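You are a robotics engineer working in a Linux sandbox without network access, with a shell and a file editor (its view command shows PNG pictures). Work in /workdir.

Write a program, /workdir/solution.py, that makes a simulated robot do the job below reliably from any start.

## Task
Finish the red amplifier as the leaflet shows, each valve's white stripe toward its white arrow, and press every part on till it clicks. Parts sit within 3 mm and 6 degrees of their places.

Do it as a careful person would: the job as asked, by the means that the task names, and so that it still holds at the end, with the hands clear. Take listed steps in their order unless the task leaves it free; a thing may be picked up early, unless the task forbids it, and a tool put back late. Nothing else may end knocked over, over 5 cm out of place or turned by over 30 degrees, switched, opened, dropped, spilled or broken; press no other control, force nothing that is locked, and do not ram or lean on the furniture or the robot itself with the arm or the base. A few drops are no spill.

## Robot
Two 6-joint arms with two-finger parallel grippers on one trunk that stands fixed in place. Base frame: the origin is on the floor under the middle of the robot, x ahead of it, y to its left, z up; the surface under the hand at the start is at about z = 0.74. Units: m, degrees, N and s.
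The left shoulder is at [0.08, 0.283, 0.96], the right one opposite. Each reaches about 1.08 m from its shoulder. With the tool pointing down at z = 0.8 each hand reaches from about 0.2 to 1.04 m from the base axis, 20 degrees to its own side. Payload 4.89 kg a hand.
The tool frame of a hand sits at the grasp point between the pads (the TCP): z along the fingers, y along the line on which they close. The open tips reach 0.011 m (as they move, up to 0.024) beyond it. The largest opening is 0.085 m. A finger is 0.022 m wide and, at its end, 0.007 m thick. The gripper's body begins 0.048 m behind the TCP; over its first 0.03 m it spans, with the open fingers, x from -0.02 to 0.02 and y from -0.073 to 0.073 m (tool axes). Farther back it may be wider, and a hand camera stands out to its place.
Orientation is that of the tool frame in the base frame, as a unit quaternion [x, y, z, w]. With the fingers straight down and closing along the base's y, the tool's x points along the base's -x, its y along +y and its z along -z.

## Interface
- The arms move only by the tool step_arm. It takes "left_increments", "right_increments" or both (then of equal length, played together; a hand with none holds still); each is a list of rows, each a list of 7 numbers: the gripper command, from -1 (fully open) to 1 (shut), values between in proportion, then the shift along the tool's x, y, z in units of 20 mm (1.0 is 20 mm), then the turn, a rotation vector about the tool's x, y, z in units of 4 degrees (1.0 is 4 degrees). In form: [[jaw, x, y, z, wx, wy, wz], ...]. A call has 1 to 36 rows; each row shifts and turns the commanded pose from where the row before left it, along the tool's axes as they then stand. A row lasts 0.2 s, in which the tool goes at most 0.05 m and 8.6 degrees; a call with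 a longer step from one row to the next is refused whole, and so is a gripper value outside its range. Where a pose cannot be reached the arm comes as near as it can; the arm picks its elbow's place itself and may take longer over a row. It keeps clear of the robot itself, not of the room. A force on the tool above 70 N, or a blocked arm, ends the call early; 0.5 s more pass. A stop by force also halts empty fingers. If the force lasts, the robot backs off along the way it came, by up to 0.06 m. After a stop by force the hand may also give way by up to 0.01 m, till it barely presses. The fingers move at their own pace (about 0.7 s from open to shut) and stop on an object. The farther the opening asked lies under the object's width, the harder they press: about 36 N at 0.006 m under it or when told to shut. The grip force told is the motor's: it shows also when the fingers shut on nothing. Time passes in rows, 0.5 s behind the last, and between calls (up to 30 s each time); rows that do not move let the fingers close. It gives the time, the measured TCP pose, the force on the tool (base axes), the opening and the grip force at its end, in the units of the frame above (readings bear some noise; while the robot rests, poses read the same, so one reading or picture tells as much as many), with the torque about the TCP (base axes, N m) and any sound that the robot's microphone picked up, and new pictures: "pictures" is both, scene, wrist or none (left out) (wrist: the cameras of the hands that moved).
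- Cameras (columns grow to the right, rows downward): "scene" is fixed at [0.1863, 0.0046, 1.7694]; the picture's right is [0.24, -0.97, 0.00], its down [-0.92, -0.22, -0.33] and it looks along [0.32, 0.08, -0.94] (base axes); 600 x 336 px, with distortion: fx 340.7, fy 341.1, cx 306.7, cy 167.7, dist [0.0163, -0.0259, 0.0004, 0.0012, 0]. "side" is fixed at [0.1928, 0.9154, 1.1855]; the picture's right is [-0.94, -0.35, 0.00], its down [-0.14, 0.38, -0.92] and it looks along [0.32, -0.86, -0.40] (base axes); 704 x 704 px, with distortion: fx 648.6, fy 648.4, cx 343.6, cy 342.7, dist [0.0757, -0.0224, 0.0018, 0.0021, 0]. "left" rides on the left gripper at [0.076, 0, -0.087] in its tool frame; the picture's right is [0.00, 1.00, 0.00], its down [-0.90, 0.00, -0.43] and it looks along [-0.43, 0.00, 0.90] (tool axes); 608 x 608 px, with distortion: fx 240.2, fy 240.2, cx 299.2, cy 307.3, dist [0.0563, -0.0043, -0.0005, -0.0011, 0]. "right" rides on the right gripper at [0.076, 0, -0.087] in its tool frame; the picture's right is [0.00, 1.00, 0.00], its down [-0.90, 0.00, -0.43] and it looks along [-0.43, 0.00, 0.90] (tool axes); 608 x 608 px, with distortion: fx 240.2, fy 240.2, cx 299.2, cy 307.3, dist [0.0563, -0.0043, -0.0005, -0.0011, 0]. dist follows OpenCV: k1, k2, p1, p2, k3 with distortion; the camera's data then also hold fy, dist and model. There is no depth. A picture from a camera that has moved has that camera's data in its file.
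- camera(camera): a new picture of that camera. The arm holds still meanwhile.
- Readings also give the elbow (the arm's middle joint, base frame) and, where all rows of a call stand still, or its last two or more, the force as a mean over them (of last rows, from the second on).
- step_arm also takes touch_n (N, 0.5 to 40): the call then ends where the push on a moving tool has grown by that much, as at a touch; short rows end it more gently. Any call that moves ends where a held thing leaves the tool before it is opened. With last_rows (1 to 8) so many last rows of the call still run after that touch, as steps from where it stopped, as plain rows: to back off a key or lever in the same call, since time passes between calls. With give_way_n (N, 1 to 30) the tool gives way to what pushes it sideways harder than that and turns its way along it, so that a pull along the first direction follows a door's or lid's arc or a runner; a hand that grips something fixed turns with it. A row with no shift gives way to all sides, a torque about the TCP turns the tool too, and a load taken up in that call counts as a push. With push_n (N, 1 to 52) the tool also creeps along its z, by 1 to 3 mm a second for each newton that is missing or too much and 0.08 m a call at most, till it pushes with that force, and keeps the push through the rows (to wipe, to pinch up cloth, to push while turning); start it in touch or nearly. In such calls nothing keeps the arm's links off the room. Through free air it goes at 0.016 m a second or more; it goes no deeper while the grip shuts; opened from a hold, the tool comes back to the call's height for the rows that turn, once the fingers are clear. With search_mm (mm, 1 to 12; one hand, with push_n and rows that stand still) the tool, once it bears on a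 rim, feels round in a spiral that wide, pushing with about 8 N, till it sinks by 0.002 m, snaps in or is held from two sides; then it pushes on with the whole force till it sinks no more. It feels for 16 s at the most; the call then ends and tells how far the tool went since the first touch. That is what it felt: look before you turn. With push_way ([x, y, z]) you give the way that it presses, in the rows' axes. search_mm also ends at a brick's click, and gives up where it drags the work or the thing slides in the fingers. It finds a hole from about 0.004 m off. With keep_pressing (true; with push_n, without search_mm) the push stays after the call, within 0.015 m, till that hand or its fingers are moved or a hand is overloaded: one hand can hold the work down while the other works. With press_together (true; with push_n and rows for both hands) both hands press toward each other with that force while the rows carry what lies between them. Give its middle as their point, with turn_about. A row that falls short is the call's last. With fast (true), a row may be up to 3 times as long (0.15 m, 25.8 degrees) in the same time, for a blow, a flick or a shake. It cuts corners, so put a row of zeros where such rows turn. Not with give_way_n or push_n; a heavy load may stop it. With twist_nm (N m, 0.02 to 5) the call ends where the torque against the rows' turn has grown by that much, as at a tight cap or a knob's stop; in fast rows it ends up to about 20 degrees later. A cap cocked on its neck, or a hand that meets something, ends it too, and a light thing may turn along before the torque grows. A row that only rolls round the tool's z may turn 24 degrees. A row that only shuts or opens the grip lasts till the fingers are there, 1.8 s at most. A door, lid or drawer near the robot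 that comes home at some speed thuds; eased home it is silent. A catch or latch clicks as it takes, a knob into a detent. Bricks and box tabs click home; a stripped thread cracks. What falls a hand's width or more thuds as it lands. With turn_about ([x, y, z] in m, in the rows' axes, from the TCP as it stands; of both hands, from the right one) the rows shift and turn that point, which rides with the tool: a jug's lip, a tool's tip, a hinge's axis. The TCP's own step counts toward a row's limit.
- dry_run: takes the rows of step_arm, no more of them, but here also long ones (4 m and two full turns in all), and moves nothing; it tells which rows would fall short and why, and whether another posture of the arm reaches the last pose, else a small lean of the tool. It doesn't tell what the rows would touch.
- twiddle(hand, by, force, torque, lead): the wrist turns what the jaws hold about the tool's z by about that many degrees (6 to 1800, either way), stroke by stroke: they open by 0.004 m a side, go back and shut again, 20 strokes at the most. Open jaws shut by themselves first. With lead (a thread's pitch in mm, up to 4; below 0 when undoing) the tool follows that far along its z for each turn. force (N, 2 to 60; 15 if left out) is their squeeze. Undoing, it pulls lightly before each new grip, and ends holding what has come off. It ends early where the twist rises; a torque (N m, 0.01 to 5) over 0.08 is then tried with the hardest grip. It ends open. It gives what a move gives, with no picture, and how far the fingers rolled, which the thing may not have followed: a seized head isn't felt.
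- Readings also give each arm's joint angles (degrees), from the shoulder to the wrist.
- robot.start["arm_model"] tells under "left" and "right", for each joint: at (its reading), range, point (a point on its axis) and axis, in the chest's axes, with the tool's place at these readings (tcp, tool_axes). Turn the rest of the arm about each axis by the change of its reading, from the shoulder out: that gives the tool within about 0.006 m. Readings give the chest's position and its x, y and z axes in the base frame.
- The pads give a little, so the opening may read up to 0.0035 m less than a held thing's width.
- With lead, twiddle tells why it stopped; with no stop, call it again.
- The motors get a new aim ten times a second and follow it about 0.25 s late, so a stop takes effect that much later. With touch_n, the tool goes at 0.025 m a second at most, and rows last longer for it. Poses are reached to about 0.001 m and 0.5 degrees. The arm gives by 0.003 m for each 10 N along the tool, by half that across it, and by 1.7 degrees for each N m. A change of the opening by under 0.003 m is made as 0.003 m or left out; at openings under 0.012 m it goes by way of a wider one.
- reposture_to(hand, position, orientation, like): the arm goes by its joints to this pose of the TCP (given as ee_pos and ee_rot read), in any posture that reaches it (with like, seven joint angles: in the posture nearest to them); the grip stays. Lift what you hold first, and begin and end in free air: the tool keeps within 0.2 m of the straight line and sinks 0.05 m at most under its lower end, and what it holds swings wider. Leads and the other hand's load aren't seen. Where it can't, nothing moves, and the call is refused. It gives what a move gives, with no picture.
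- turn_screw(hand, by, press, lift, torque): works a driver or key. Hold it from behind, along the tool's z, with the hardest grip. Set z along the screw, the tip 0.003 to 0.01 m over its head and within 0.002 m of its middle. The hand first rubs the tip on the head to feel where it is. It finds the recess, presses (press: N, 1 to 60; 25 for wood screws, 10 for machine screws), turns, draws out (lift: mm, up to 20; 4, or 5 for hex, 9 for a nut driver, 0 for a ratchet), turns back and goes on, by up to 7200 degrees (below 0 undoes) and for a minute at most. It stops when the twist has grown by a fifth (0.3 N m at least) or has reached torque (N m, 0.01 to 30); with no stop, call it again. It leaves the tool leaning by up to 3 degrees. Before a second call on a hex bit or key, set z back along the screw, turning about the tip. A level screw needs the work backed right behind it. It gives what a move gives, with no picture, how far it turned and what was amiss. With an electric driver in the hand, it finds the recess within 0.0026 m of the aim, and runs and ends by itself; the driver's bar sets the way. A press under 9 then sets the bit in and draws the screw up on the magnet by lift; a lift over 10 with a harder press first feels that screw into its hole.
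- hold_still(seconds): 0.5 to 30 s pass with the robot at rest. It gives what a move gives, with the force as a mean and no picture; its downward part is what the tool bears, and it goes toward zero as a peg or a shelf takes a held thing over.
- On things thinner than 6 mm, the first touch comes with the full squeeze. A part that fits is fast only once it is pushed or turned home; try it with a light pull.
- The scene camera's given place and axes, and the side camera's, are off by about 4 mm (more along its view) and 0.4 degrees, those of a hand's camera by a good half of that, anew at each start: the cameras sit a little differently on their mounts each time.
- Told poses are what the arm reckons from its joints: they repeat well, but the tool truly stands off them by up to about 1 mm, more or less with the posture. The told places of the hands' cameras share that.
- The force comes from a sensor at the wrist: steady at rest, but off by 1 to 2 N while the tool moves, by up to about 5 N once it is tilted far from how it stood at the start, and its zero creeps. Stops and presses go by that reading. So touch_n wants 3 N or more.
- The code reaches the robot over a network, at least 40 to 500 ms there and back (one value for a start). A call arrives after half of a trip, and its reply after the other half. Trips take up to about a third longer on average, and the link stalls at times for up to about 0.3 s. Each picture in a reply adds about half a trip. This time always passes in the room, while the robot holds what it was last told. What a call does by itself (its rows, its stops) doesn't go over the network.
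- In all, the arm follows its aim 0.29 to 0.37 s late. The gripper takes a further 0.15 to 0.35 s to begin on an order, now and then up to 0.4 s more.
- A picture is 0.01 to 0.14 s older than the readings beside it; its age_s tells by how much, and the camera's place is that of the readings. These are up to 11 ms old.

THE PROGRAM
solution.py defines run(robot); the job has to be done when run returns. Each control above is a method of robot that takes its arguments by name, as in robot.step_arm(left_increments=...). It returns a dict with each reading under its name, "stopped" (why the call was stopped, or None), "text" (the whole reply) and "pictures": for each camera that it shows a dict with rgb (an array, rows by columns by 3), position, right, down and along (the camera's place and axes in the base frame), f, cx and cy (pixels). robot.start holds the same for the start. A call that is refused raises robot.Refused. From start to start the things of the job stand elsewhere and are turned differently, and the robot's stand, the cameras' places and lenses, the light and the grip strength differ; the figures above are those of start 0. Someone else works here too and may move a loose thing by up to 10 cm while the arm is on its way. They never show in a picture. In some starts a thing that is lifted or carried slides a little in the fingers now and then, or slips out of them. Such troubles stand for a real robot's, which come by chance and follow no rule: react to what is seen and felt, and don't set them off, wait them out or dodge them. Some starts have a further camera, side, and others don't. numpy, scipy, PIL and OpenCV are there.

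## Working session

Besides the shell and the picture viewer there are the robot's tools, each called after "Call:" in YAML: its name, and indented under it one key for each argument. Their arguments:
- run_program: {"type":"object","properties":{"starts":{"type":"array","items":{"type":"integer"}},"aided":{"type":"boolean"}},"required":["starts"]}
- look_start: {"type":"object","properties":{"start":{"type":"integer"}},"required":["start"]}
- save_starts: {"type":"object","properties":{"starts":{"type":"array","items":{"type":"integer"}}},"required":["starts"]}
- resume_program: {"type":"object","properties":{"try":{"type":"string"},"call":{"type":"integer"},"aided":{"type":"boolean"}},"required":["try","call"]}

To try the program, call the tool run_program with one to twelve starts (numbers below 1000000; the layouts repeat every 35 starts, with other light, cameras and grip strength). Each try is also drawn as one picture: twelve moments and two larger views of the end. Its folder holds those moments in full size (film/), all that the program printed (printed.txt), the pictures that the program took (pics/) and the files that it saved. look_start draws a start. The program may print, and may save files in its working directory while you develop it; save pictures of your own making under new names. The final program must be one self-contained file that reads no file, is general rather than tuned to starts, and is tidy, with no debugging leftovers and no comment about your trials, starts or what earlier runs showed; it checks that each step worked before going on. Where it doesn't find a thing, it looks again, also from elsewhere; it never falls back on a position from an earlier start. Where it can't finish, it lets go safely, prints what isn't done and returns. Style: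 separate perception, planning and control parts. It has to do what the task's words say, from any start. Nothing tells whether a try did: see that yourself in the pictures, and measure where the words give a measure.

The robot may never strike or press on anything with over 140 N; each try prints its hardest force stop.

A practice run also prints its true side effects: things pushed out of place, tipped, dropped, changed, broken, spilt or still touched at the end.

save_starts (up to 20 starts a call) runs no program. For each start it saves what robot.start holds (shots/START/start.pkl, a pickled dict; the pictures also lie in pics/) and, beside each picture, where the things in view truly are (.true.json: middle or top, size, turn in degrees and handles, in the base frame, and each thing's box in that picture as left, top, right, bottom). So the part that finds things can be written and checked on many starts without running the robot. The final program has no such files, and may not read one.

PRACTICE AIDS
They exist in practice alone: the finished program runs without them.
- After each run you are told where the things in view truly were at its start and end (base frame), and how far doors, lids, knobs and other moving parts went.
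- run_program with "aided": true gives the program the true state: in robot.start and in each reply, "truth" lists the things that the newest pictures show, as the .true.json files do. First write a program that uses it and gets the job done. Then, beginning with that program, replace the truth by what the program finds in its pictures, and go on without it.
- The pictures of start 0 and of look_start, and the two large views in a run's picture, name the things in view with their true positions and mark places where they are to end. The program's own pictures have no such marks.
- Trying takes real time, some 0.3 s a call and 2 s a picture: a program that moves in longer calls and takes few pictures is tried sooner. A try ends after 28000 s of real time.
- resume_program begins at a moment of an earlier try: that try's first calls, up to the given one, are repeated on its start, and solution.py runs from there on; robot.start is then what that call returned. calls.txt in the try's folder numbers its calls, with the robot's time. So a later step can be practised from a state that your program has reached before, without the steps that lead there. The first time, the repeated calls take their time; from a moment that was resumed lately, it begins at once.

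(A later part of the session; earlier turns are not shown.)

View /tmp/m0.png

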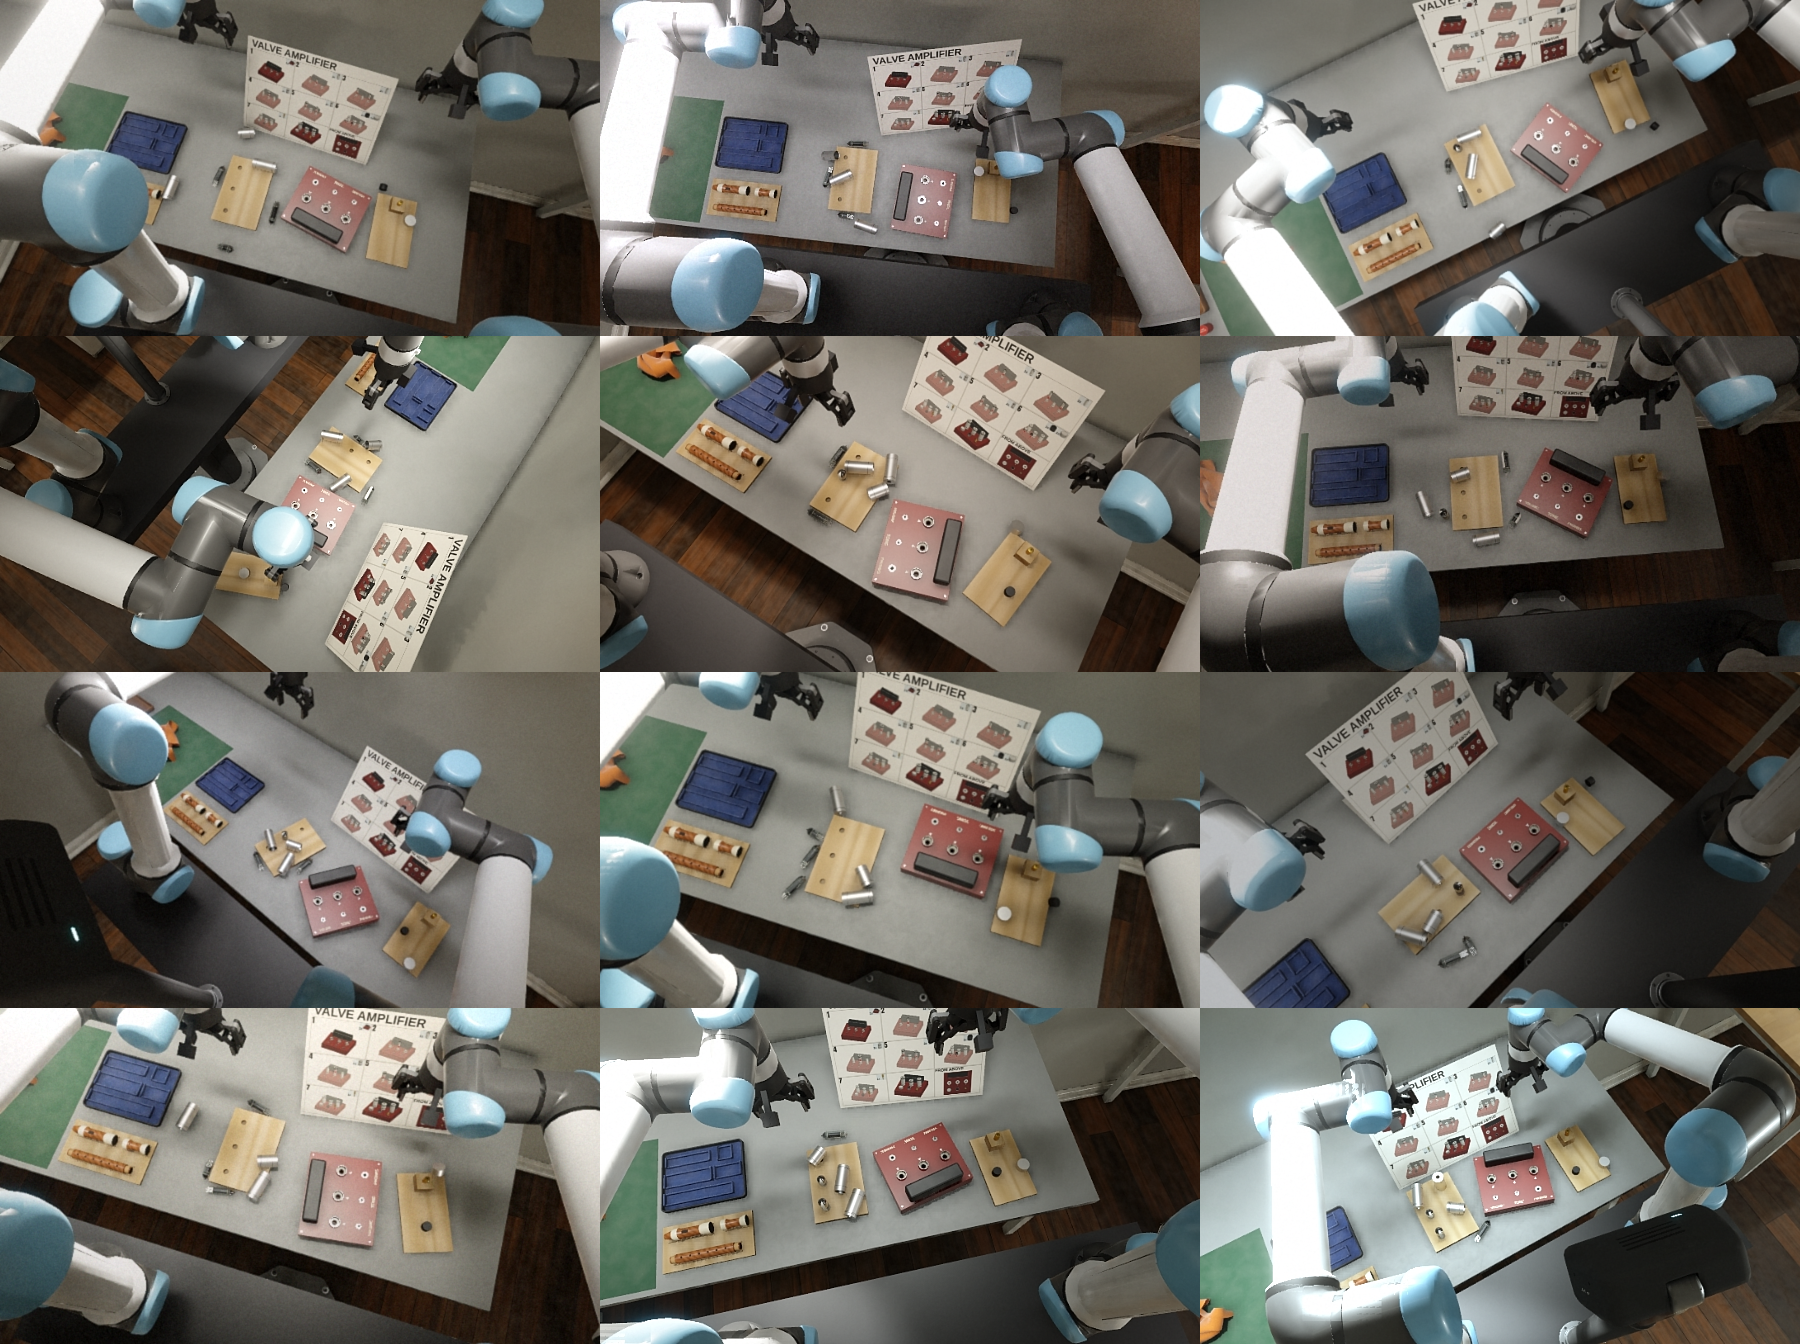

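View /tmp/m1.png

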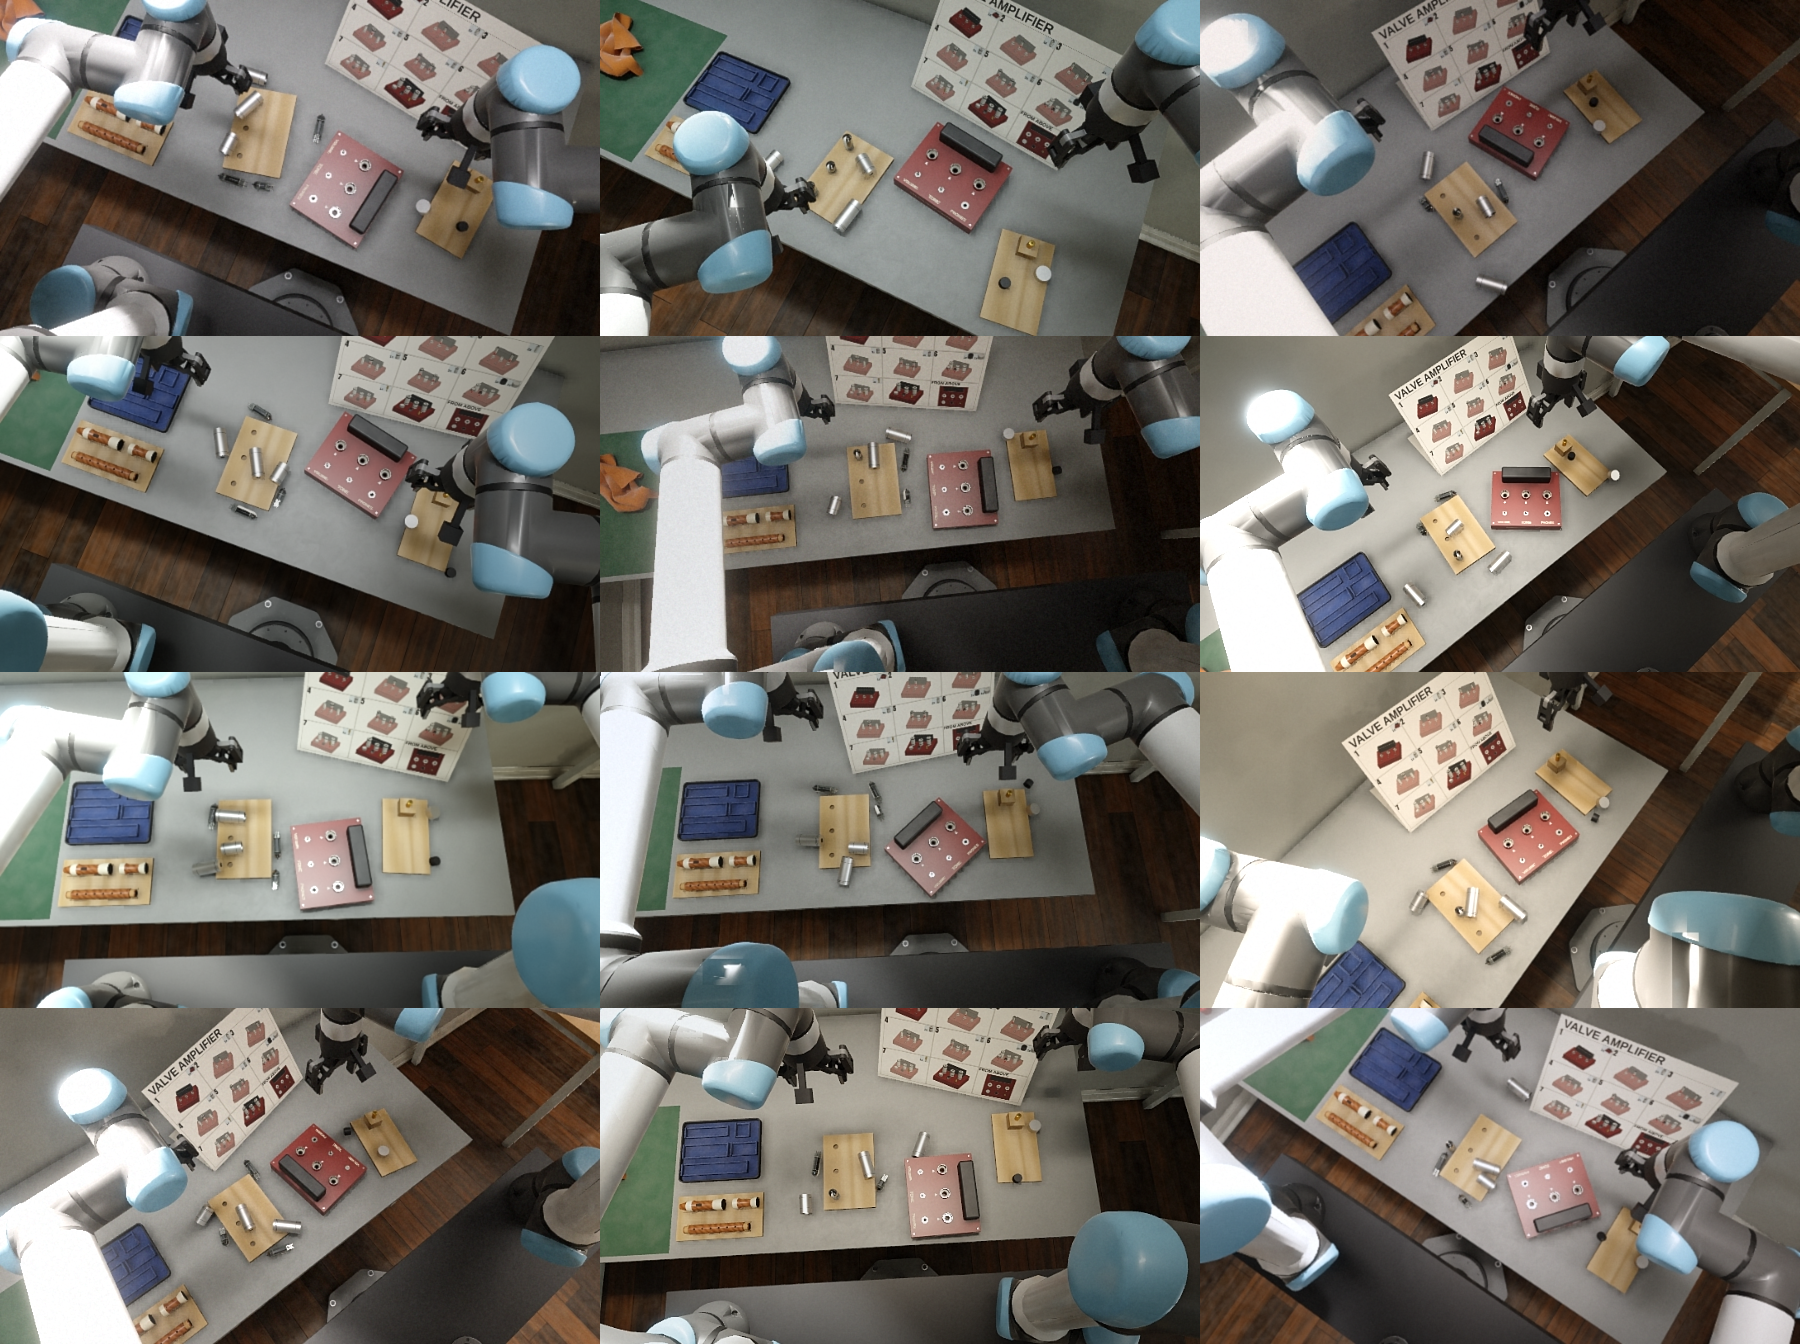

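View /tmp/m2.png

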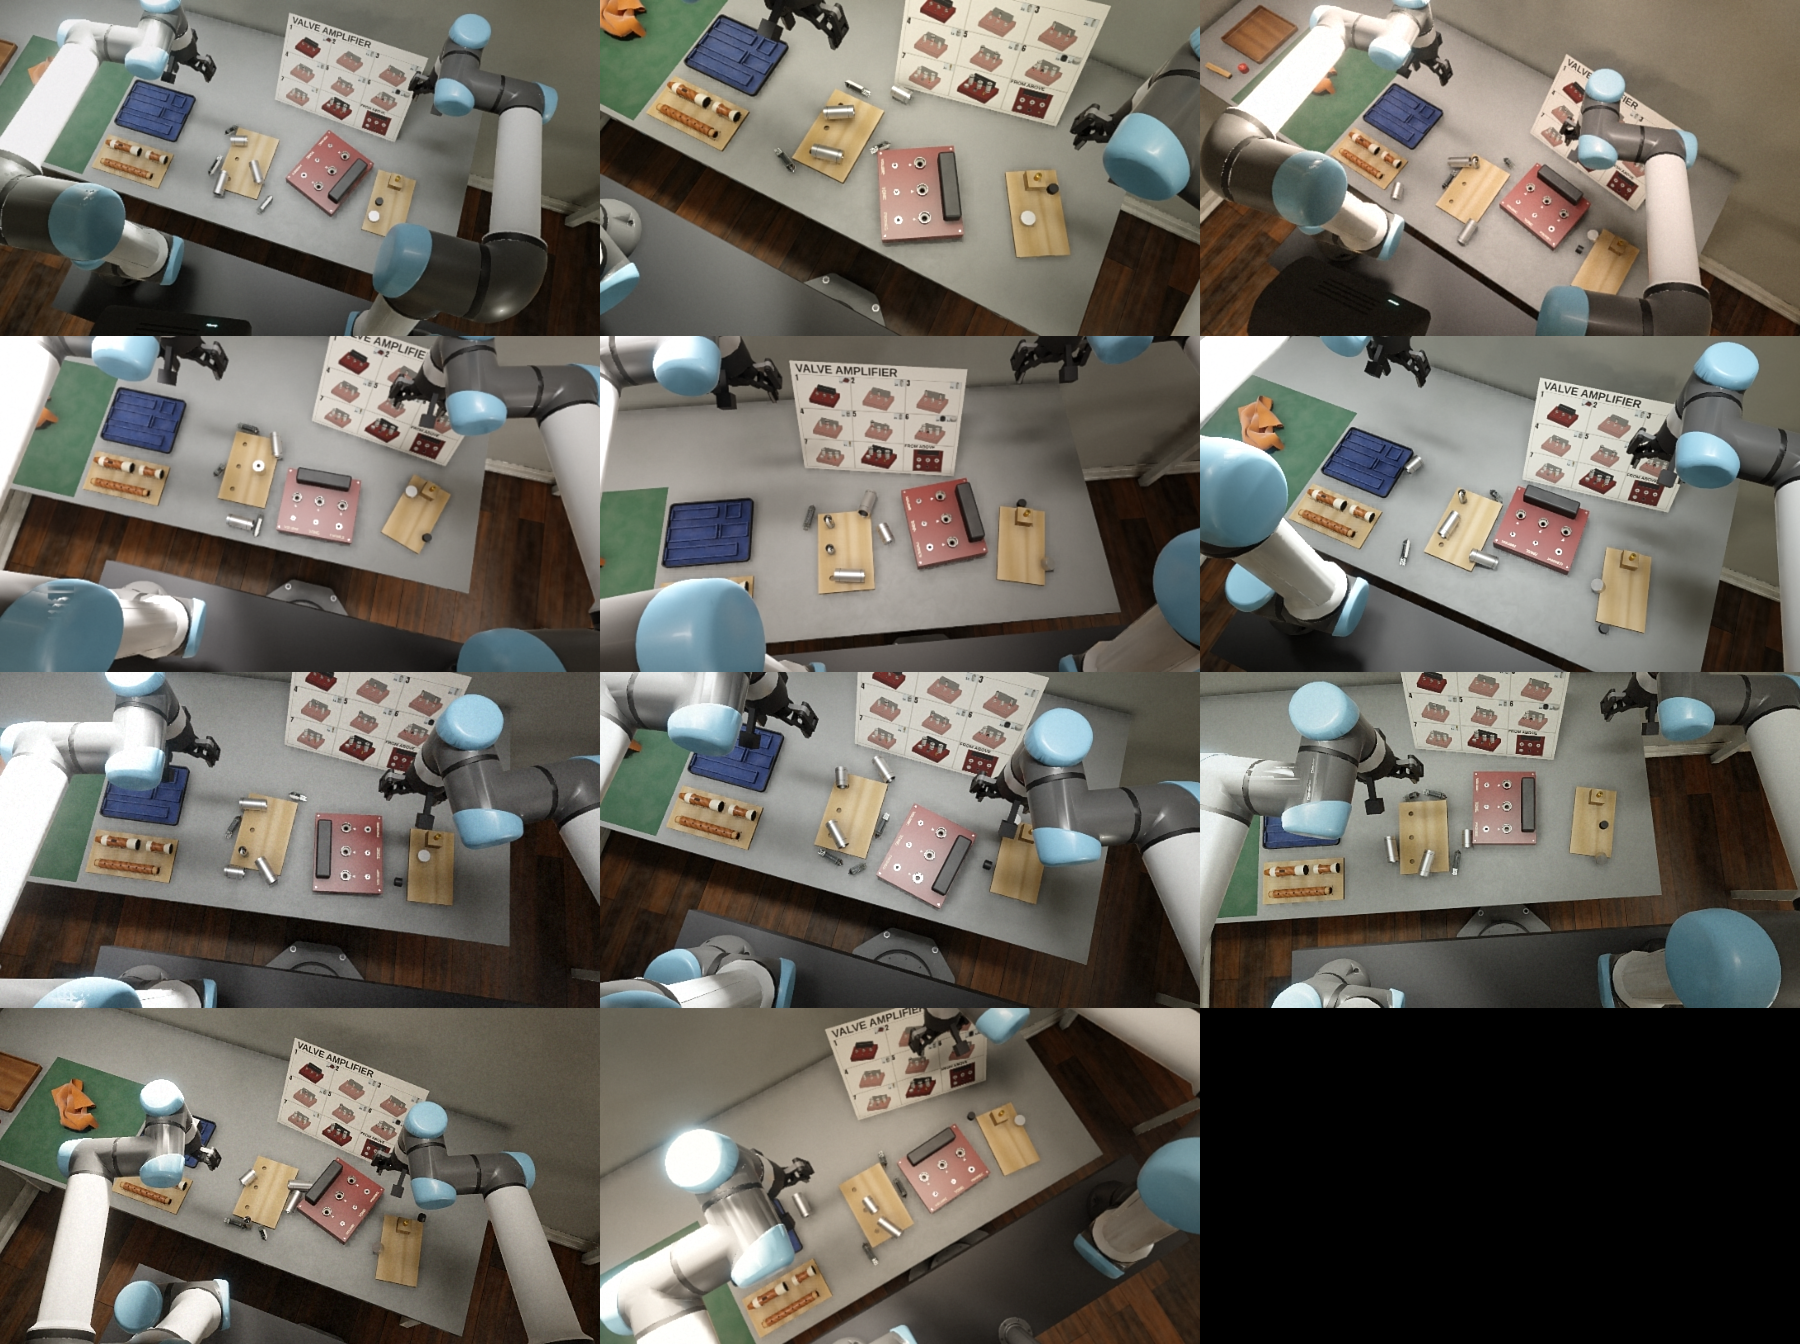

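```bash
cd /workdir; cat > summ.py <<'E'
import json,glob,pickle
ab={'amplifier leaflet':'LF','headphone amplifier':'AMP','jack adapter':'J','knob board':'KB','short valve':'v','tall valve':'V','short valve shield':'s','tall valve shield':'S','tone knob':'k','volume knob':'K','valve board':'VB'}
for s in range(35):
    T={}
    for f in sorted(glob.glob(f'shots/{s}/pics/*.true.json')):
        for t in json.load(open(f))['things']:
            T[(t['name'],tuple(t['centre']))]=t
    o=[]
    for k,t in sorted(T.items()):
        if t['name'] in ab:
            c=t['centre']
            o.append(f"{ab[t['name']]}({c[0]*1000:.0f},{c[1]*1000:.0f},{c[2]*1000-740:.0f}|{t['yaw']:.0f},{t['tilt']})" if ab[t['name']] in('LF','AMP','KB','VB') else f"{ab[t['name']]}({c[2]*1000-740:.0f}|{t['tilt']})")
    print(s,' '.join(o))
E
python3 summ.py
```

```text
0 LF(699,110,133|-95,0) AMP(414,-3,44|76,0) J(39|0) KB(405,-205,21|-90,0) v(11|90) s(16|90) V(11|90) V(10|90) S(16|90) S(30|91) k(12|90) VB(405,255,7|-90,0) K(19|0)
1 LF(706,-51,133|-77,0) AMP(360,-32,44|-4,0) J(39|0) KB(419,-254,21|-90,0) v(10|90) s(25|115) V(10|90) V(10|90) S(16|90) S(30|90) k(9|0) K(19|0)
2 LF(759,-27,133|-101,0) AMP(398,-24,44|27,0) J(39|0) KB(454,-272,21|-95,0) v(10|90) s(16|90) V(10|90) V(42|0) S(30|90) S(30|90) k(12|90) K(19|0)
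3 LF(905,-95,133|-82,0) AMP(583,-17,44|-173,0) J(39|0) KB(532,-288,21|-63,0) v(10|90) s(22|106) V(10|90) V(10|90) S(30|91) S(26|73) k(9|0) VB(555,205,7|-90,0) K(19|0)
4 LF(894,-98,133|-95,0) AMP(490,-125,44|-163,0) J(39|0) KB(544,-340,21|-100,0) v(31|0) s(30|91) V(10|90) V(10|90) S(30|90) S(30|90) k(19|0) VB(555,105,7|-90,0) K(14|20)
5 LF(819,25,133|-97,0) AMP(480,-43,44|-122,0) J(39|0) KB(481,-262,21|-90,0) v(11|90) s(30|90) V(35|0) V(10|90) S(16|90) S(16|90) k(19|0) VB(505,205,7|-90,0) K(15|24)
6 LF(692,-102,133|-93,0) AMP(372,-96,44|-36,0) J(39|0) KB(440,-350,21|-91,0) v(31|0) s(30|90) V(10|90) V(10|90) S(30|90) S(30|91) k(19|0) K(19|0)
7 LF(774,57,133|-93,0) AMP(538,-59,44|87,0) J(39|0) KB(476,-258,21|-90,0) v(10|90) s(30|91) V(10|90) V(10|90) S(30|91) S(16|90) k(14|35) VB(441,191,7|-90,0) K(19|0)
8 LF(739,17,133|-86,0) AMP(388,-2,44|91,0) J(39|0) KB(335,-202,21|-93,0) v(10|90) s(30|90) V(10|90) V(42|0) S(30|90) S(30|90) k(12|90) VB(435,241,7|1,0) K(19|0)
9 LF(720,-89,133|-82,0) AMP(399,-58,44|8,0) J(39|0) KB(432,-267,21|-71,0) v(10|90) s(30|89) V(10|90) V(10|90) S(30|91) S(16|90) k(19|0) VB(455,205,7|-90,0) K(17|34)
10 LF(739,-103,133|-96,0) AMP(428,-74,44|104,0) J(39|0) KB(389,-292,21|-85,0) v(31|0) s(30|90) V(42|0) V(10|90) S(30|91) S(30|90) k(19|0) VB(441,159,7|-91,0) K(19|0)
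11 LF(630,21,133|-90,0) AMP(386,-83,44|-107,0) J(39|0) KB(362,-299,21|-91,0) v(31|0) s(30|90) V(10|90) V(42|0) S(30|90) S(50|0) k(19|0) VB(409,147,7|-90,0) K(19|0)
12 LF(797,-20,133|-101,0) AMP(462,39,44|169,0) J(39|0) KB(521,-220,21|-99,0) v(10|90) s(30|90) V(10|90) V(10|90) S(30|90) S(16|90) k(19|0) VB(517,283,7|-79,0) K(15|23)
13 LF(874,-324,133|-144,0) AMP(714,-125,44|-146,0) J(39|0) KB(447,-169,21|-129,0) v(31|0) s(30|90) V(42|0) V(42|0) S(30|90) S(16|90) k(19|0) VB(801,113,7|-143,0) K(19|0)
14 LF(828,-64,133|-93,0) AMP(578,-23,44|18,0) J(39|0) KB(494,-261,21|-94,0) v(10|90) s(30|90) V(10|90) V(42|0) S(16|90) S(16|90) k(19|0) VB(505,205,7|-90,0) K(19|0)
15 AMP(632,-40,44|-104,0) J(39|0) KB(555,-255,21|-90,0) v(10|90) s(30|90) V(10|90) V(10|90) S(30|90) S(16|90) k(9|0) VB(555,205,7|-90,0) K(19|0)
16 LF(813,125,133|-99,0) AMP(451,9,44|178,0) J(39|0) KB(504,-204,21|-90,0) v(10|90) s(16|90) V(10|90) V(42|0) S(30|90) S(16|90) k(14|37) VB(505,255,7|-90,0) K(19|0)
17 LF(846,-127,133|-86,0) AMP(495,-82,44|-129,0) J(39|0) KB(494,-303,21|-86,0) v(10|90) s(30|90) V(42|0) V(10|90) S(16|90) S(16|90) k(19|0) VB(543,146,7|-92,0) K(16|30)
18 LF(747,-213,133|-105,0) AMP(380,-66,44|-174,0) J(39|0) KB(453,-264,21|-94,0) v(10|90) s(30|90) V(10|90) V(10|90) S(25|74) S(30|90) k(14|31) VB(455,155,7|-90,0) K(15|23)
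19 LF(809,39,133|-80,0) AMP(443,6,44|-49,0) J(39|0) KB(505,-205,21|-90,0) v(10|90) s(30|90) V(10|90) V(10|90) S(26|108) S(24|76) k(12|90) VB(505,255,7|-90,0) K(14|20)
20 LF(835,36,133|-98,0) AMP(497,70,44|-104,0) J(39|0) KB(500,-160,21|-98,0) v(31|0) s(23|71) V(10|90) V(10|90) S(30|90) S(30|90) k(12|90) K(15|26)
21 LF(826,31,133|-75,0) AMP(499,-31,44|8,0) J(39|0) KB(454,-245,21|-103,0) v(10|90) s(23|73) V(10|90) V(10|90) S(30|89) S(30|90) k(12|90) VB(505,205,7|-90,0) K(19|0)
22 LF(770,-213,133|-106,0) AMP(370,-142,44|-178,0) J(39|0) KB(497,-361,21|-91,0) v(10|90) s(16|90) V(42|0) V(10|90) S(30|90) S(16|90) k(19|0) VB(455,105,7|-90,0) K(19|0)
23 LF(780,-123,133|-80,0) AMP(473,-121,44|141,0) J(39|0) KB(458,-362,21|-90,0) v(10|90) s(30|91) V(10|90) V(35|0) S(30|90) S(16|90) k(14|34) VB(455,105,7|-90,0) K(19|0)
24 LF(779,-17,133|-94,0) AMP(499,-53,44|158,0) J(39|0) KB(461,-254,21|-90,0) v(10|90) s(30|90) V(10|90) V(10|90) S(30|89) S(30|90) k(19|0) VB(455,205,7|-90,0) K(19|0)
25 AMP(454,-137,44|-149,0) J(39|0) KB(539,-397,21|-61,0) v(11|90) s(16|90) V(10|90) V(10|90) S(30|90) S(30|90) k(19|0) VB(505,105,7|-90,0) K(19|0)
26 LF(732,-55,133|-98,0) AMP(465,-11,44|-98,0) J(39|0) KB(405,-255,21|-90,0) v(10|90) s(16|90) V(10|90) V(42|0) S(25|106) S(25|106) k(12|90) VB(393,204,7|-89,0) K(14|20)
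27 LF(765,-108,133|-97,0) AMP(439,34,44|-88,0) J(39|0) KB(483,-241,21|-108,0) v(10|90) s(39|0) V(10|90) V(10|90) S(16|90) S(30|90) k(19|0) VB(505,255,7|-90,0) K(19|0)
28 LF(722,92,133|-98,0) AMP(456,-53,44|-173,0) J(39|0) KB(385,-254,21|-102,0) v(31|0) s(16|90) V(42|0) V(10|90) S(30|90) S(26|106) k(9|0) VB(405,205,7|-90,0) K(17|35)
29 LF(735,-128,133|-82,0) AMP(478,-43,44|-89,0) J(39|0) KB(415,-296,21|-81,0) v(10|90) s(16|90) V(11|90) V(42|0) S(25|106) S(30|90) k(9|0) VB(405,155,7|-90,0) K(16|29)
30 AMP(479,-25,44|5,0) J(39|0) KB(478,-254,21|-89,0) v(10|90) s(16|90) V(42|0) V(10|90) S(30|89) S(30|91) k(12|90) VB(509,207,7|-95,0) K(19|0)
31 LF(794,96,133|-91,0) AMP(449,35,44|168,0) J(39|0) KB(505,-205,21|-90,0) v(11|90) s(30|91) V(10|90) V(10|90) S(30|90) S(16|90) k(12|90) VB(505,255,7|-90,0) K(19|0)
32 LF(792,1,133|-99,0) AMP(521,-34,44|176,0) J(39|0) KB(468,-292,21|-101,0) v(10|90) s(16|90) V(10|90) V(10|90) S(30|90) S(16|90) k(19|0) VB(455,205,7|-90,0) K(17|33)
33 LF(825,148,133|-96,0) AMP(554,75,44|-17,0) J(39|0) KB(471,-140,21|-81,0) v(10|90) s(30|89) V(10|90) V(35|0) S(16|90) S(24|104) k(14|32) VB(505,305,7|-90,0) K(17|34)
34 LF(712,-149,133|-102,0) AMP(398,-70,44|-86,0) J(39|0) KB(381,-291,21|-96,0) v(10|90) s(30|90) V(10|90) V(10|90) S(30|91) S(16|90) k(9|0) VB(405,155,7|-90,0) K(19|0)
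```

```bash
mkdir -p /workdir/dev && cd /workdir/dev && cat > base0.py <<'E'
import numpy as np, cv2, pickle
from scipy.spatial.transform import Rotation as Rot
np.set_printoptions(precision=4, suppress=True, linewidth=200)
CAM_P=np.array([0.076,0,-0.087]); 
CAM_R=np.array([[0,1,0],[-0.903,0,-0.43],[-0.43,0,0.903]]).T
def unit(v):
    v=np.asarray(v,float); return v/np.linalg.norm(v)
class B:
    def __init__(s,robot):
        s.r=robot; s.last=robot.start; s.jaw={'left':-1,'right':-1}; s.n=0
    def pose(s,h):
        return np.array(s.last[h+'_ee_pos']),Rot.from_quat(s.last[h+'_ee_rot']).as_matrix()
    def rows(s,h,p1,R1,step=0.04,ang=8.0):
        p0,R0=s.pose(h)
        rv=Rot.from_matrix(R0.T@R1).as_rotvec()
        n=max(1,int(np.ceil(max(np.linalg.norm(p1-p0)/step,np.degrees(np.linalg.norm(rv))/ang))))
        out=[];R=R0
        for i in range(n):
            d=R.T@(p1-p0)/n
            out.append([s.jaw[h],*(d/0.02),*(np.degrees(rv/n)/4)])
            R=R@Rot.from_rotvec(rv/n).as_matrix()
        return [[float(x) for x in r] for r in out]
    def move(s,h,p1,R1=None,step=0.04,ang=8.0,**k):
        p1=np.asarray(p1,float)
        if R1 is None: R1=s.pose(h)[1]
        rows=s.rows(h,p1,R1,step,ang)
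        for i in range(0,len(rows),36):
            s.last=s.r.step_arm(**{h+'_increments':rows[i:i+36]},**k)
            if s.last['stopped']: print('stopped',s.last['stopped']); break
        p,R=s.pose(h)
        print('move',h,p1,'err',(p-p1)*1000,np.degrees(Rot.from_matrix(R.T@R1).magnitude()).round(2),s.last[h+'_joint angles'],s.last[h+'_ft_force'])
        return s.last
    def grip(s,h,w):
        s.jaw[h]=float(np.clip(1-2*w/0.085,-1,1))
        s.last=s.r.step_arm(**{h+'_increments':[[s.jaw[h],0,0,0,0,0,0]]})
        print('grip',w,s.last[h+'_gripper_width'],s.last[h+'_grasp_force'])
    def pic(s,h,name):
        r=s.r.camera(camera=h)
        pickle.dump(dict(r),open(name+'.pkl','wb'))
        cv2.imwrite(name+'.png',r['pictures'][h]['rgb'][...,::-1])
        return r
def frame(z,x):
    z=unit(z); x=unit(np.asarray(x,float)-z*np.dot(x,z)); return np.array([x,np.cross(z,x),z]).T
def cam_pose(target,along,dist,xhint):
    """tool pose whose camera looks along `along` at target from dist; the camera on the xhint side"""
    a=unit(along); d=-unit(np.asarray(xhint,float)-a*np.dot(xhint,a)); Rc=np.array([np.cross(d,a),d,a]).T
    R=Rot.from_matrix(Rc@CAM_R.T).as_matrix()
    return np.asarray(target)-a*dist-R@CAM_P,R
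def truth(rep,name):
    return [t for t in rep['truth'] if t['name']==name]
E
cat > e1.py <<'E'
def run(robot):
    b=B(robot)
    print(type(robot.start['truth']), robot.start['truth'])
    print([a for a in dir(robot) if not a.startswith('_')])
    D=frame([0,0,-1],[-1,0,0])
    b.move('right',[0.5,-0.35,1.1],D)
    b.move('left',[0.45,0.25,1.1],D)
    print(b.last['text'])
    yaw=np.radians(-5); fw=np.array([np.cos(yaw),np.sin(yaw),0]); lf=np.array([-fw[1],fw[0],0])
    c=np.array([0.699,0.11,0.873])-0.02*fw
    a=unit(fw*0.8+np.array([0,0,-0.6]))
    up=unit(fw*0.6+np.array([0,0,0.8]))
    b.move('left',*cam_pose(c,a,0.28,-up)); r=b.pic('left','leaf')
    print(r.keys(), r['text'])
    for i,(u,v) in enumerate([(0.13,0.03),(0,0.03),(-0.13,0.03),(-0.13,-0.06),(0,-0.06),(0.13,-0.06)]):
        b.move('left',*cam_pose(c+u*lf+v*up,a,0.18,-up)); b.pic('left',f'leaf{i}')
    b.move('left',[0.45,0.1,1.0],D)
    for nm,t,d in [('amp',[0.414,-0.003,0.79],0.22),('amp2',[0.44,-0.003,0.79],0.16),('vb',[0.42,0.28,0.75],0.3),('v1',[0.366,0.146,0.75],0.16),('v2',[0.432,0.346,0.75],0.15),('s1',[0.498,0.214,0.77],0.15),('v3',[0.23,0.256,0.75],0.15)]:
        b.move('left',*cam_pose(t,[0.2,0,-1],d,[-1,0,0])); b.pic('left',nm)
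        b.move('left',b.pose('left')[0]+[0,0,0.06])
    b.move('left',[0.45,0.35,1.1],D)
    for nm,t,d in [('kb',[0.46,-0.2,0.76],0.25),('kb2',[0.48,-0.2,0.77],0.17)]:
        b.move('right',*cam_pose(t,[0.3,0,-1],d,[-1,0,0])); b.pic('right',nm)
E
cat base0.py e1.py > ../solution.py
```

```text
(no output)
```

Call:
run_program:
  starts: [0]
  aided: true

```text
start 0: the program ran to its end; ended at 63 s after 43 calls; force stops 0; side effects: none; picture: runs/003_start0/film.png
truly, at the start (base frame, m): headphone amplifier middle [0.414, -0.003, 0.784], turned 76.0 degrees; short valve middle [0.23, 0.256, 0.751], turned 0.0 degrees; tall valve middle [0.366, 0.146, 0.751], turned -90.0 degrees; tall valve middle [0.432, 0.346, 0.75], turned -7.0 degrees; short valve shield middle [0.594, 0.305, 0.756], turned -162.0 degrees; tall valve shield middle [0.36, 0.475, 0.756], turned 89.0 degrees; tall valve shield middle [0.498, 0.214, 0.77], turned -178.0 degrees; volume knob middle [0.44, -0.249, 0.759], turned -54.0 degrees; tone knob middle [0.525, -0.157, 0.752], turned 85.0 degrees; jack adapter middle [0.475, -0.205, 0.779], turned -90.0 degrees; amplifier leaflet middle [0.699, 0.11, 0.873], turned -95.0 degrees; knob board middle [0.405, -0.205, 0.761], turned -90.0 degrees; recorder case middle [0.485, 0.61, 0.749], turned -90.0 degrees; valve board middle [0.405, 0.255, 0.747], turned -90.0 degrees
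truly, at the end (base frame, m): headphone amplifier middle [0.414, -0.003, 0.784], turned 76.0 degrees; short valve middle [0.23, 0.256, 0.751], turned 0.0 degrees; tall valve middle [0.366, 0.146, 0.751], turned -90.0 degrees; tall valve middle [0.432, 0.346, 0.75], turned -7.0 degrees; short valve shield middle [0.594, 0.305, 0.756], turned -162.0 degrees; tall valve shield middle [0.36, 0.475, 0.756], turned 89.0 degrees; tall valve shield middle [0.498, 0.214, 0.77], turned -178.0 degrees; volume knob middle [0.44, -0.249, 0.759], turned -54.0 degrees; tone knob middle [0.525, -0.157, 0.752], turned 85.0 degrees; jack adapter middle [0.475, -0.205, 0.779], turned -90.0 degrees; knob board middle [0.405, -0.205, 0.761], turned -90.0 degrees; amplifier leaflet middle [0.699, 0.11, 0.873], turned -95.0 degrees; valve board middle [0.405, 0.255, 0.747], turned -90.0 degrees; recorder foot joint middle [0.33, 0.53, 0.762], turned -90.0 degrees; recorder case middle [0.485, 0.61, 0.749], turned -90.0 degrees
101.8, 24.1] [0.0, 0.7, 0.0]
move left [0.6071 0.118  0.8912] err [-0.5582  0.1561 -0.0363] 0.29 [19.1, 21.9, 0.0, 116.7, 165.4, 96.6, 12.8] [-1.2, 0.3, -0.3]
move left [0.6184 0.2475 0.8912] err [0.3116 0.0508 0.3637] 0.35 [3.5, 16.9, 0.0, 124.7, 169.3, 89.0, -1.6] [-0.4, -0.3, -1.2]
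move left [0.45 0.1  1.  ] err [ 0.5 -0.6 -0.2] 0.47 [24.2, 2.9, 0.0, 108.5, 111.7, 90.4, 24.3] [0.2, 0.3, -0.1]
move left [ 0.4233 -0.003   0.9028] err [-0.9743 -0.5    -0.5852] 0.41 [32.2, 20.5, 0.0, 100.1, 108.2, 82.6, 31.5] [0.4, -0.4, 0.2]
move left [ 0.4223 -0.0035  0.9622] err [0.3 0.2 0.6] 0.16 [32.1, 16.8, 0.0, 95.5, 100.0, 82.5, 31.4] [-0.1, 0.4, -0.2]
move left [ 0.461 -0.003  0.844] err [-0.0412 -0.3    -0.4504] 0.15 [30.2, 28.0, 0.0, 99.0, 114.7, 82.9, 29.4] [0.6, 0.2, 0.0]
move left [ 0.461  -0.0033  0.9035] err [-0.2  0.  -0.1] 0.24 [30.2, 23.5, 0.0, 95.6, 107.0, 82.9, 29.5] [0.1, -1.0, -0.1]
move left [0.4136 0.28   0.9412] err [0.115  0.2    0.0683] 0.37 [0.6, -4.0, 0.0, 121.9, 103.9, 89.5, 0.5] [-1.2, -0.1, 0.0]
move left [0.4137 0.2802 1.0013] err [ 0.2 -0.2  0.6] 0.11 [0.7, -7.6, 0.0, 115.5, 93.9, 89.7, 0.7] [-0.3, 0.1, -0.6]
move left [0.387 0.146 0.804] err [-0.9412  0.5    -0.2504] 0.31 [19.0, 15.6, 0.0, 126.0, 127.9, 85.6, 18.4] [0.3, 0.0, 0.6]
move left [0.3861 0.1465 0.8637] err [0.1 0.  0.1] 0.0 [19.0, 8.5, 0.0, 122.8, 117.5, 85.6, 18.4] [0.8, -0.5, -0.1]
move left [0.455  0.346  0.7941] err [ 0.9976  0.     -0.0446] 0.38 [-7.8, 15.5, 0.0, 128.3, 129.6, 91.7, -7.6] [-0.4, -0.3, 0.0]
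move left [0.456  0.346  0.8541] err [-0.8 -0.4 -0.3] 0.26 [-7.7, 7.8, 0.0, 125.4, 119.2, 91.8, -7.5] [-0.1, -0.6, -0.4]
move left [0.521  0.214  0.8141] err [-0.2024 -0.4    -0.6446] 0.24 [7.8, 23.5, 0.0, 111.5, 120.8, 88.1, 7.5] [-0.7, 0.0, 0.4]
move left [0.5208 0.2136 0.8735] err [0.5 0.3 0.4] 0.25 [7.7, 17.8, 0.0, 108.4, 112.2, 88.1, 7.4] [0.0, -0.4, -0.8]
move left [0.253  0.256  0.7941] err [-0.8024 -0.6    -0.2446] 0.12 [6.7, -5.4, 0.0, 152.8, 133.4, 88.3, 6.4] [0.1, -0.8, 0.0]
move left [0.2522 0.2554 0.8539] err [0.7 0.  0.8] 0.11 [6.7, -17.6, 0.0, 147.5, 116.0, 88.3, 6.4] [0.4, -0.3, -0.6]
move left [0.45 0.35 1.1 ] err [ 0.4 -0.7 -0.5] 0.34 [-9.3, -15.9, 0.0, 109.8, 93.7, 90.2, -9.4] [-0.3, 0.4, 0.0]
move right [ 0.45   -0.2     0.9019] err [-0.9198 -0.6    -0.5925] 0.31 [11.1, 5.8, 0.0, 119.6, 116.5, 88.5, 11.0] [0.7, -0.4, 1.3]
move right [ 0.493  -0.2     0.8353] err [0.5924 0.5    0.6336] 0.05 [10.2, 17.1, 0.0, 117.7, 126.2, 88.5, 10.1] [-0.3, -0.7, 1.1]
```

```bash
cd /workdir/runs/003_start0; ls . pics film; head -c 5000 printed.txt | cut -c1-700; head -20 calls.txt | cut -c1-200
```

```text
.:
amp.pkl
amp.png
amp2.pkl
amp2.png
calls.txt
film
film.png
kb.pkl
kb.png
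kb2.pkl
kb2.png
leaf.pkl
leaf.png
leaf0.pkl
leaf0.png
leaf1.pkl
leaf1.png
leaf2.pkl
leaf2.png
leaf3.pkl
leaf3.png
leaf4.pkl
leaf4.png
leaf5.pkl
leaf5.png
pics
printed.txt
s1.pkl
s1.png
solution.py
v1.pkl
v1.png
v2.pkl
v2.png
v3.pkl
v3.png
vb.pkl
vb.png

film:
00_0s.png
01_7s.png
02_12s.png
03_17s.png
04_25s.png
05_31s.png
06_36s.png
07_42s.png
08_48s.png
09_55s.png
10_60s.png
11_63s.png

pics:
000_left.json
000_left.png
000_right.json
000_right.png
000_scene.json
000_scene.png
000_side.json
000_side.png
005_left.json
005_left.png
007_left.json
007_left.png
010_left.json
010_left.png
012_left.json
012_left.png
014_left.json
014_left.png
017_left.json
017_left.png
019_left.json
019_left.png
023_left.json
023_left.png
027_left.json
027_left.png
030_left.json
030_left.png
034_left.json
034_left.png
038_left.json
038_left.png
042_left.json
042_left.png
045_left.json
045_left.png
051_right.json
051_right.png
053_right.json
053_right.png
<class 'list'> [{'name': 'headphone amplifier', 'centre': [0.414, -0.003, 0.784], 'size': [0.21, 0.18, 0.088], 'yaw': 76.0, 'tilt': 0, 'foot_top_z': [0.74, 0.828]}, {'name': 'short valve', 'centre': [0.23, 0.256, 0.751], 'size': [0.021, 0.021, 0.049], 'yaw': 0.0, 'tilt': 90, 'foot_top_z': [0.736, 0.765]}, {'name': 'tall valve', 'centre': [0.366, 0.146, 0.751], 'size': [0.021, 0.021, 0.071], 'yaw': -90.0, 'tilt': 90, 'foot_top_z': [0.736, 0.765]}, {'name': 'tall valve', 'centre': [0.432, 0.346, 0.75], 'size': [0.021, 0.021, 0.071], 'yaw': -7.0, 'tilt': 90, 'foot_top_z': [0.74, 0.761]}, {'name': 'short valve shield', 'centre': [0.594, 0.305, 0.756], 'size': [0.032, 0.032, 0.05], 'yaw': -162.0,
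['Refused', 'start']
move right [ 0.5  -0.35  1.1 ] err [-0.1  0.5  0.3] 0.26 [-8.5, -8.9, 0.0, 104.5, 95.7, 89.8, -8.5] [0.7, 0.8, -0.1]
move left [0.45 0.25 1.1 ] err [ 0.3 -0.6 -0.2] 0.16 [5.3, -11.8, 0.0, 106.8, 95.1, 90.1, 5.3] [-0.2, 0.6, 0.0]
time_s: 4.9
left_ee_pos: [0.4503, 0.2494, 1.0998]
left_ee_rot: [0.0, 1.0, 0.001, 0.001]
left_ft_force: [-0.2, 0.6, 0.0]
left_wrist_torque: [-0.07, -0.01, 0.02]
left_gripper_width: 0.0852
left_grasp_force: 0.1
left_joint angles: [5.3, -11.8, 0.0, 106.8, 95.1, 90.1, 5.3]
left_elbow: [-0.027, 0.4211, 1.376]
right_ee_pos: [0.5, -0.3495, 1.1002]
right_ee_rot: [0.0, 1.0, 0.0, 0.0]
right_ft_force: [0.6, 0.5, 0.1]
right_wrist_torque: [-0.05, 0.08, -0.02]
right_gripper_width: 0.0852
right_grasp_force: 0.0
right_joint angles: [-8.4, -8.9, 0.0, 104.4, 95.6, 90.0, -8.4]
right_elbow: [-0.0041, -0.404, 1.3799]
left joints allow a turn about the tool's z of: [180.0, -170.0]
chest position: [0.0001, 0.0001, 0.9601]
chest axes: [[1.0, 0.0001, 0.0], [-0.0001, 1.0, 0.0], [0.0, 0.0, 1.0]]
move left [0.5632 0.1219 0.9992] err [-0.2256  0.4213  0.2637] 0.26 [20.3, 6.5, 0.0, 116.5, 149.8, 96.9, 13.8] [-1.0, 0.7, -0.5]
dict_keys(['stopped', 'text', 'taken', 'truth', 'pictures']) taken
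move left [0.6722 0.2428 0.9632] err [ 0.7171 -0.2428  0.2637] 0.26 [3.8, 15.2, 0.0, 112.3, 155.1, 89.3, -0.9] [-1.2, 0.3, -0.4]
move left [0.6609 0.1133 0.9632] err [-1.1527 -0.4375 -0.8363] 0.43 [17.9, 20.3, 0.0, 105.3, 152.8, 96.3, 11.2] [-1.2, 0.6, 0.0]
move left [ 0.6495 -0.0162  0.9632] err [ 0.2776 -0.1321  0.2637] 0.35 [29.7, 28.0, 0.0, 92.6, 145.9, 101.4, 22.0] [-1.6, 0.5, -1.1]
move left [ 0.5957 -0.0115  0.8912] err [-0.0279 -0.2386 -0.0363] 0.41 [31.8, 29.0, 0.0, 104.3, 158.6, 101.8, 24.1] [0.0, 0.7, 0.0]
move left [0.6071 0.118  0.8912] err [-0.5582  0.1561 -0.0363] 0.29 [19.1, 21.9, 0.0, 116.7, 165.4, 96.6, 12.8] [-1.2, 0.3, -0.3]
move left [0.6184 0.2475 0.8912] err [0.3116 0.0508 0.3637] 0.35 [3.5, 16.9, 0.0, 124.7, 169.3, 89.0, -1.6] [-0.4, -0.3, -1.2]
move left [0.45 0.1  1.  ] err [ 0.5 -0.6 -0.2] 0.47 [24.2, 2.9, 0.0, 108.5, 111.7, 90.4, 24.3] [0.2, 0.3, -0.1]
move left [ 0.4233 -0.003   0.9028] err [-0.9743 -0.5    -0.5852] 0.41 [32.2, 20.5, 0.0, 100.1, 108.2, 82.6, 31.5] [0.4, -0.4, 0.2]
move left [ 0.4223 -0.0035  0.9622] err [0.3 0.2 0.6] 0.16 [32.1, 16.8, 0.0, 95.5, 100.0, 82.5, 31.4] [-0.1, 0.4, -0.2]
move left [ 0.461 -0.003  0.844] err [-0.0412 -0.3    -0.4504] 0.15 [30.2, 28.0, 0.0, 99.0, 114.7, 82.9, 29.4] [0.6, 0.2, 0.0]
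move left [ 0.461  -0.0033  0.9035] err [-0.2  0.  -0.1] 0.24 [30.2, 23.5, 0.0, 95.6, 107.0, 82.9, 29.5] [0.1, -1.0, -0.1]
move left [0.4136 0.28   0.9412] err [0.115  0.2    0.0683] 0.37 [0.6, -4.0, 0.0, 121.9, 103.9, 89.5, 0.5] [-1.2, -0.1, 0.0]
move left [0.4137 0.2802 1.0013] err [ 0.2 -0.2  0.6] 0.11 [0.7, -7.6, 0.0, 115.5, 93.9, 89.7, 0.7] [-0.3, 0.1, -0.6]
move left [0.387 0.146 0.804] err [-0.9412  0.5    -0.2504] 0.31 [19.0, 15.6, 0.0, 126.0, 1
1 2.3 s step_arm
2 4.9 s step_arm
3 7.2 s step_arm
4 7.6 s camera
5 9.9 s step_arm
6 10.2 s camera
7 12.3 s step_arm
8 12.7 s camera
9 14.7 s step_arm
10 15.1 s camera
11 17.0 s step_arm
12 17.3 s camera
13 19.4 s step_arm
14 19.8 s camera
15 21.8 s step_arm
16 22.2 s camera
17 24.9 s step_arm
18 26.7 s step_arm
19 27.1 s camera
20 28.7 s step_arm
```

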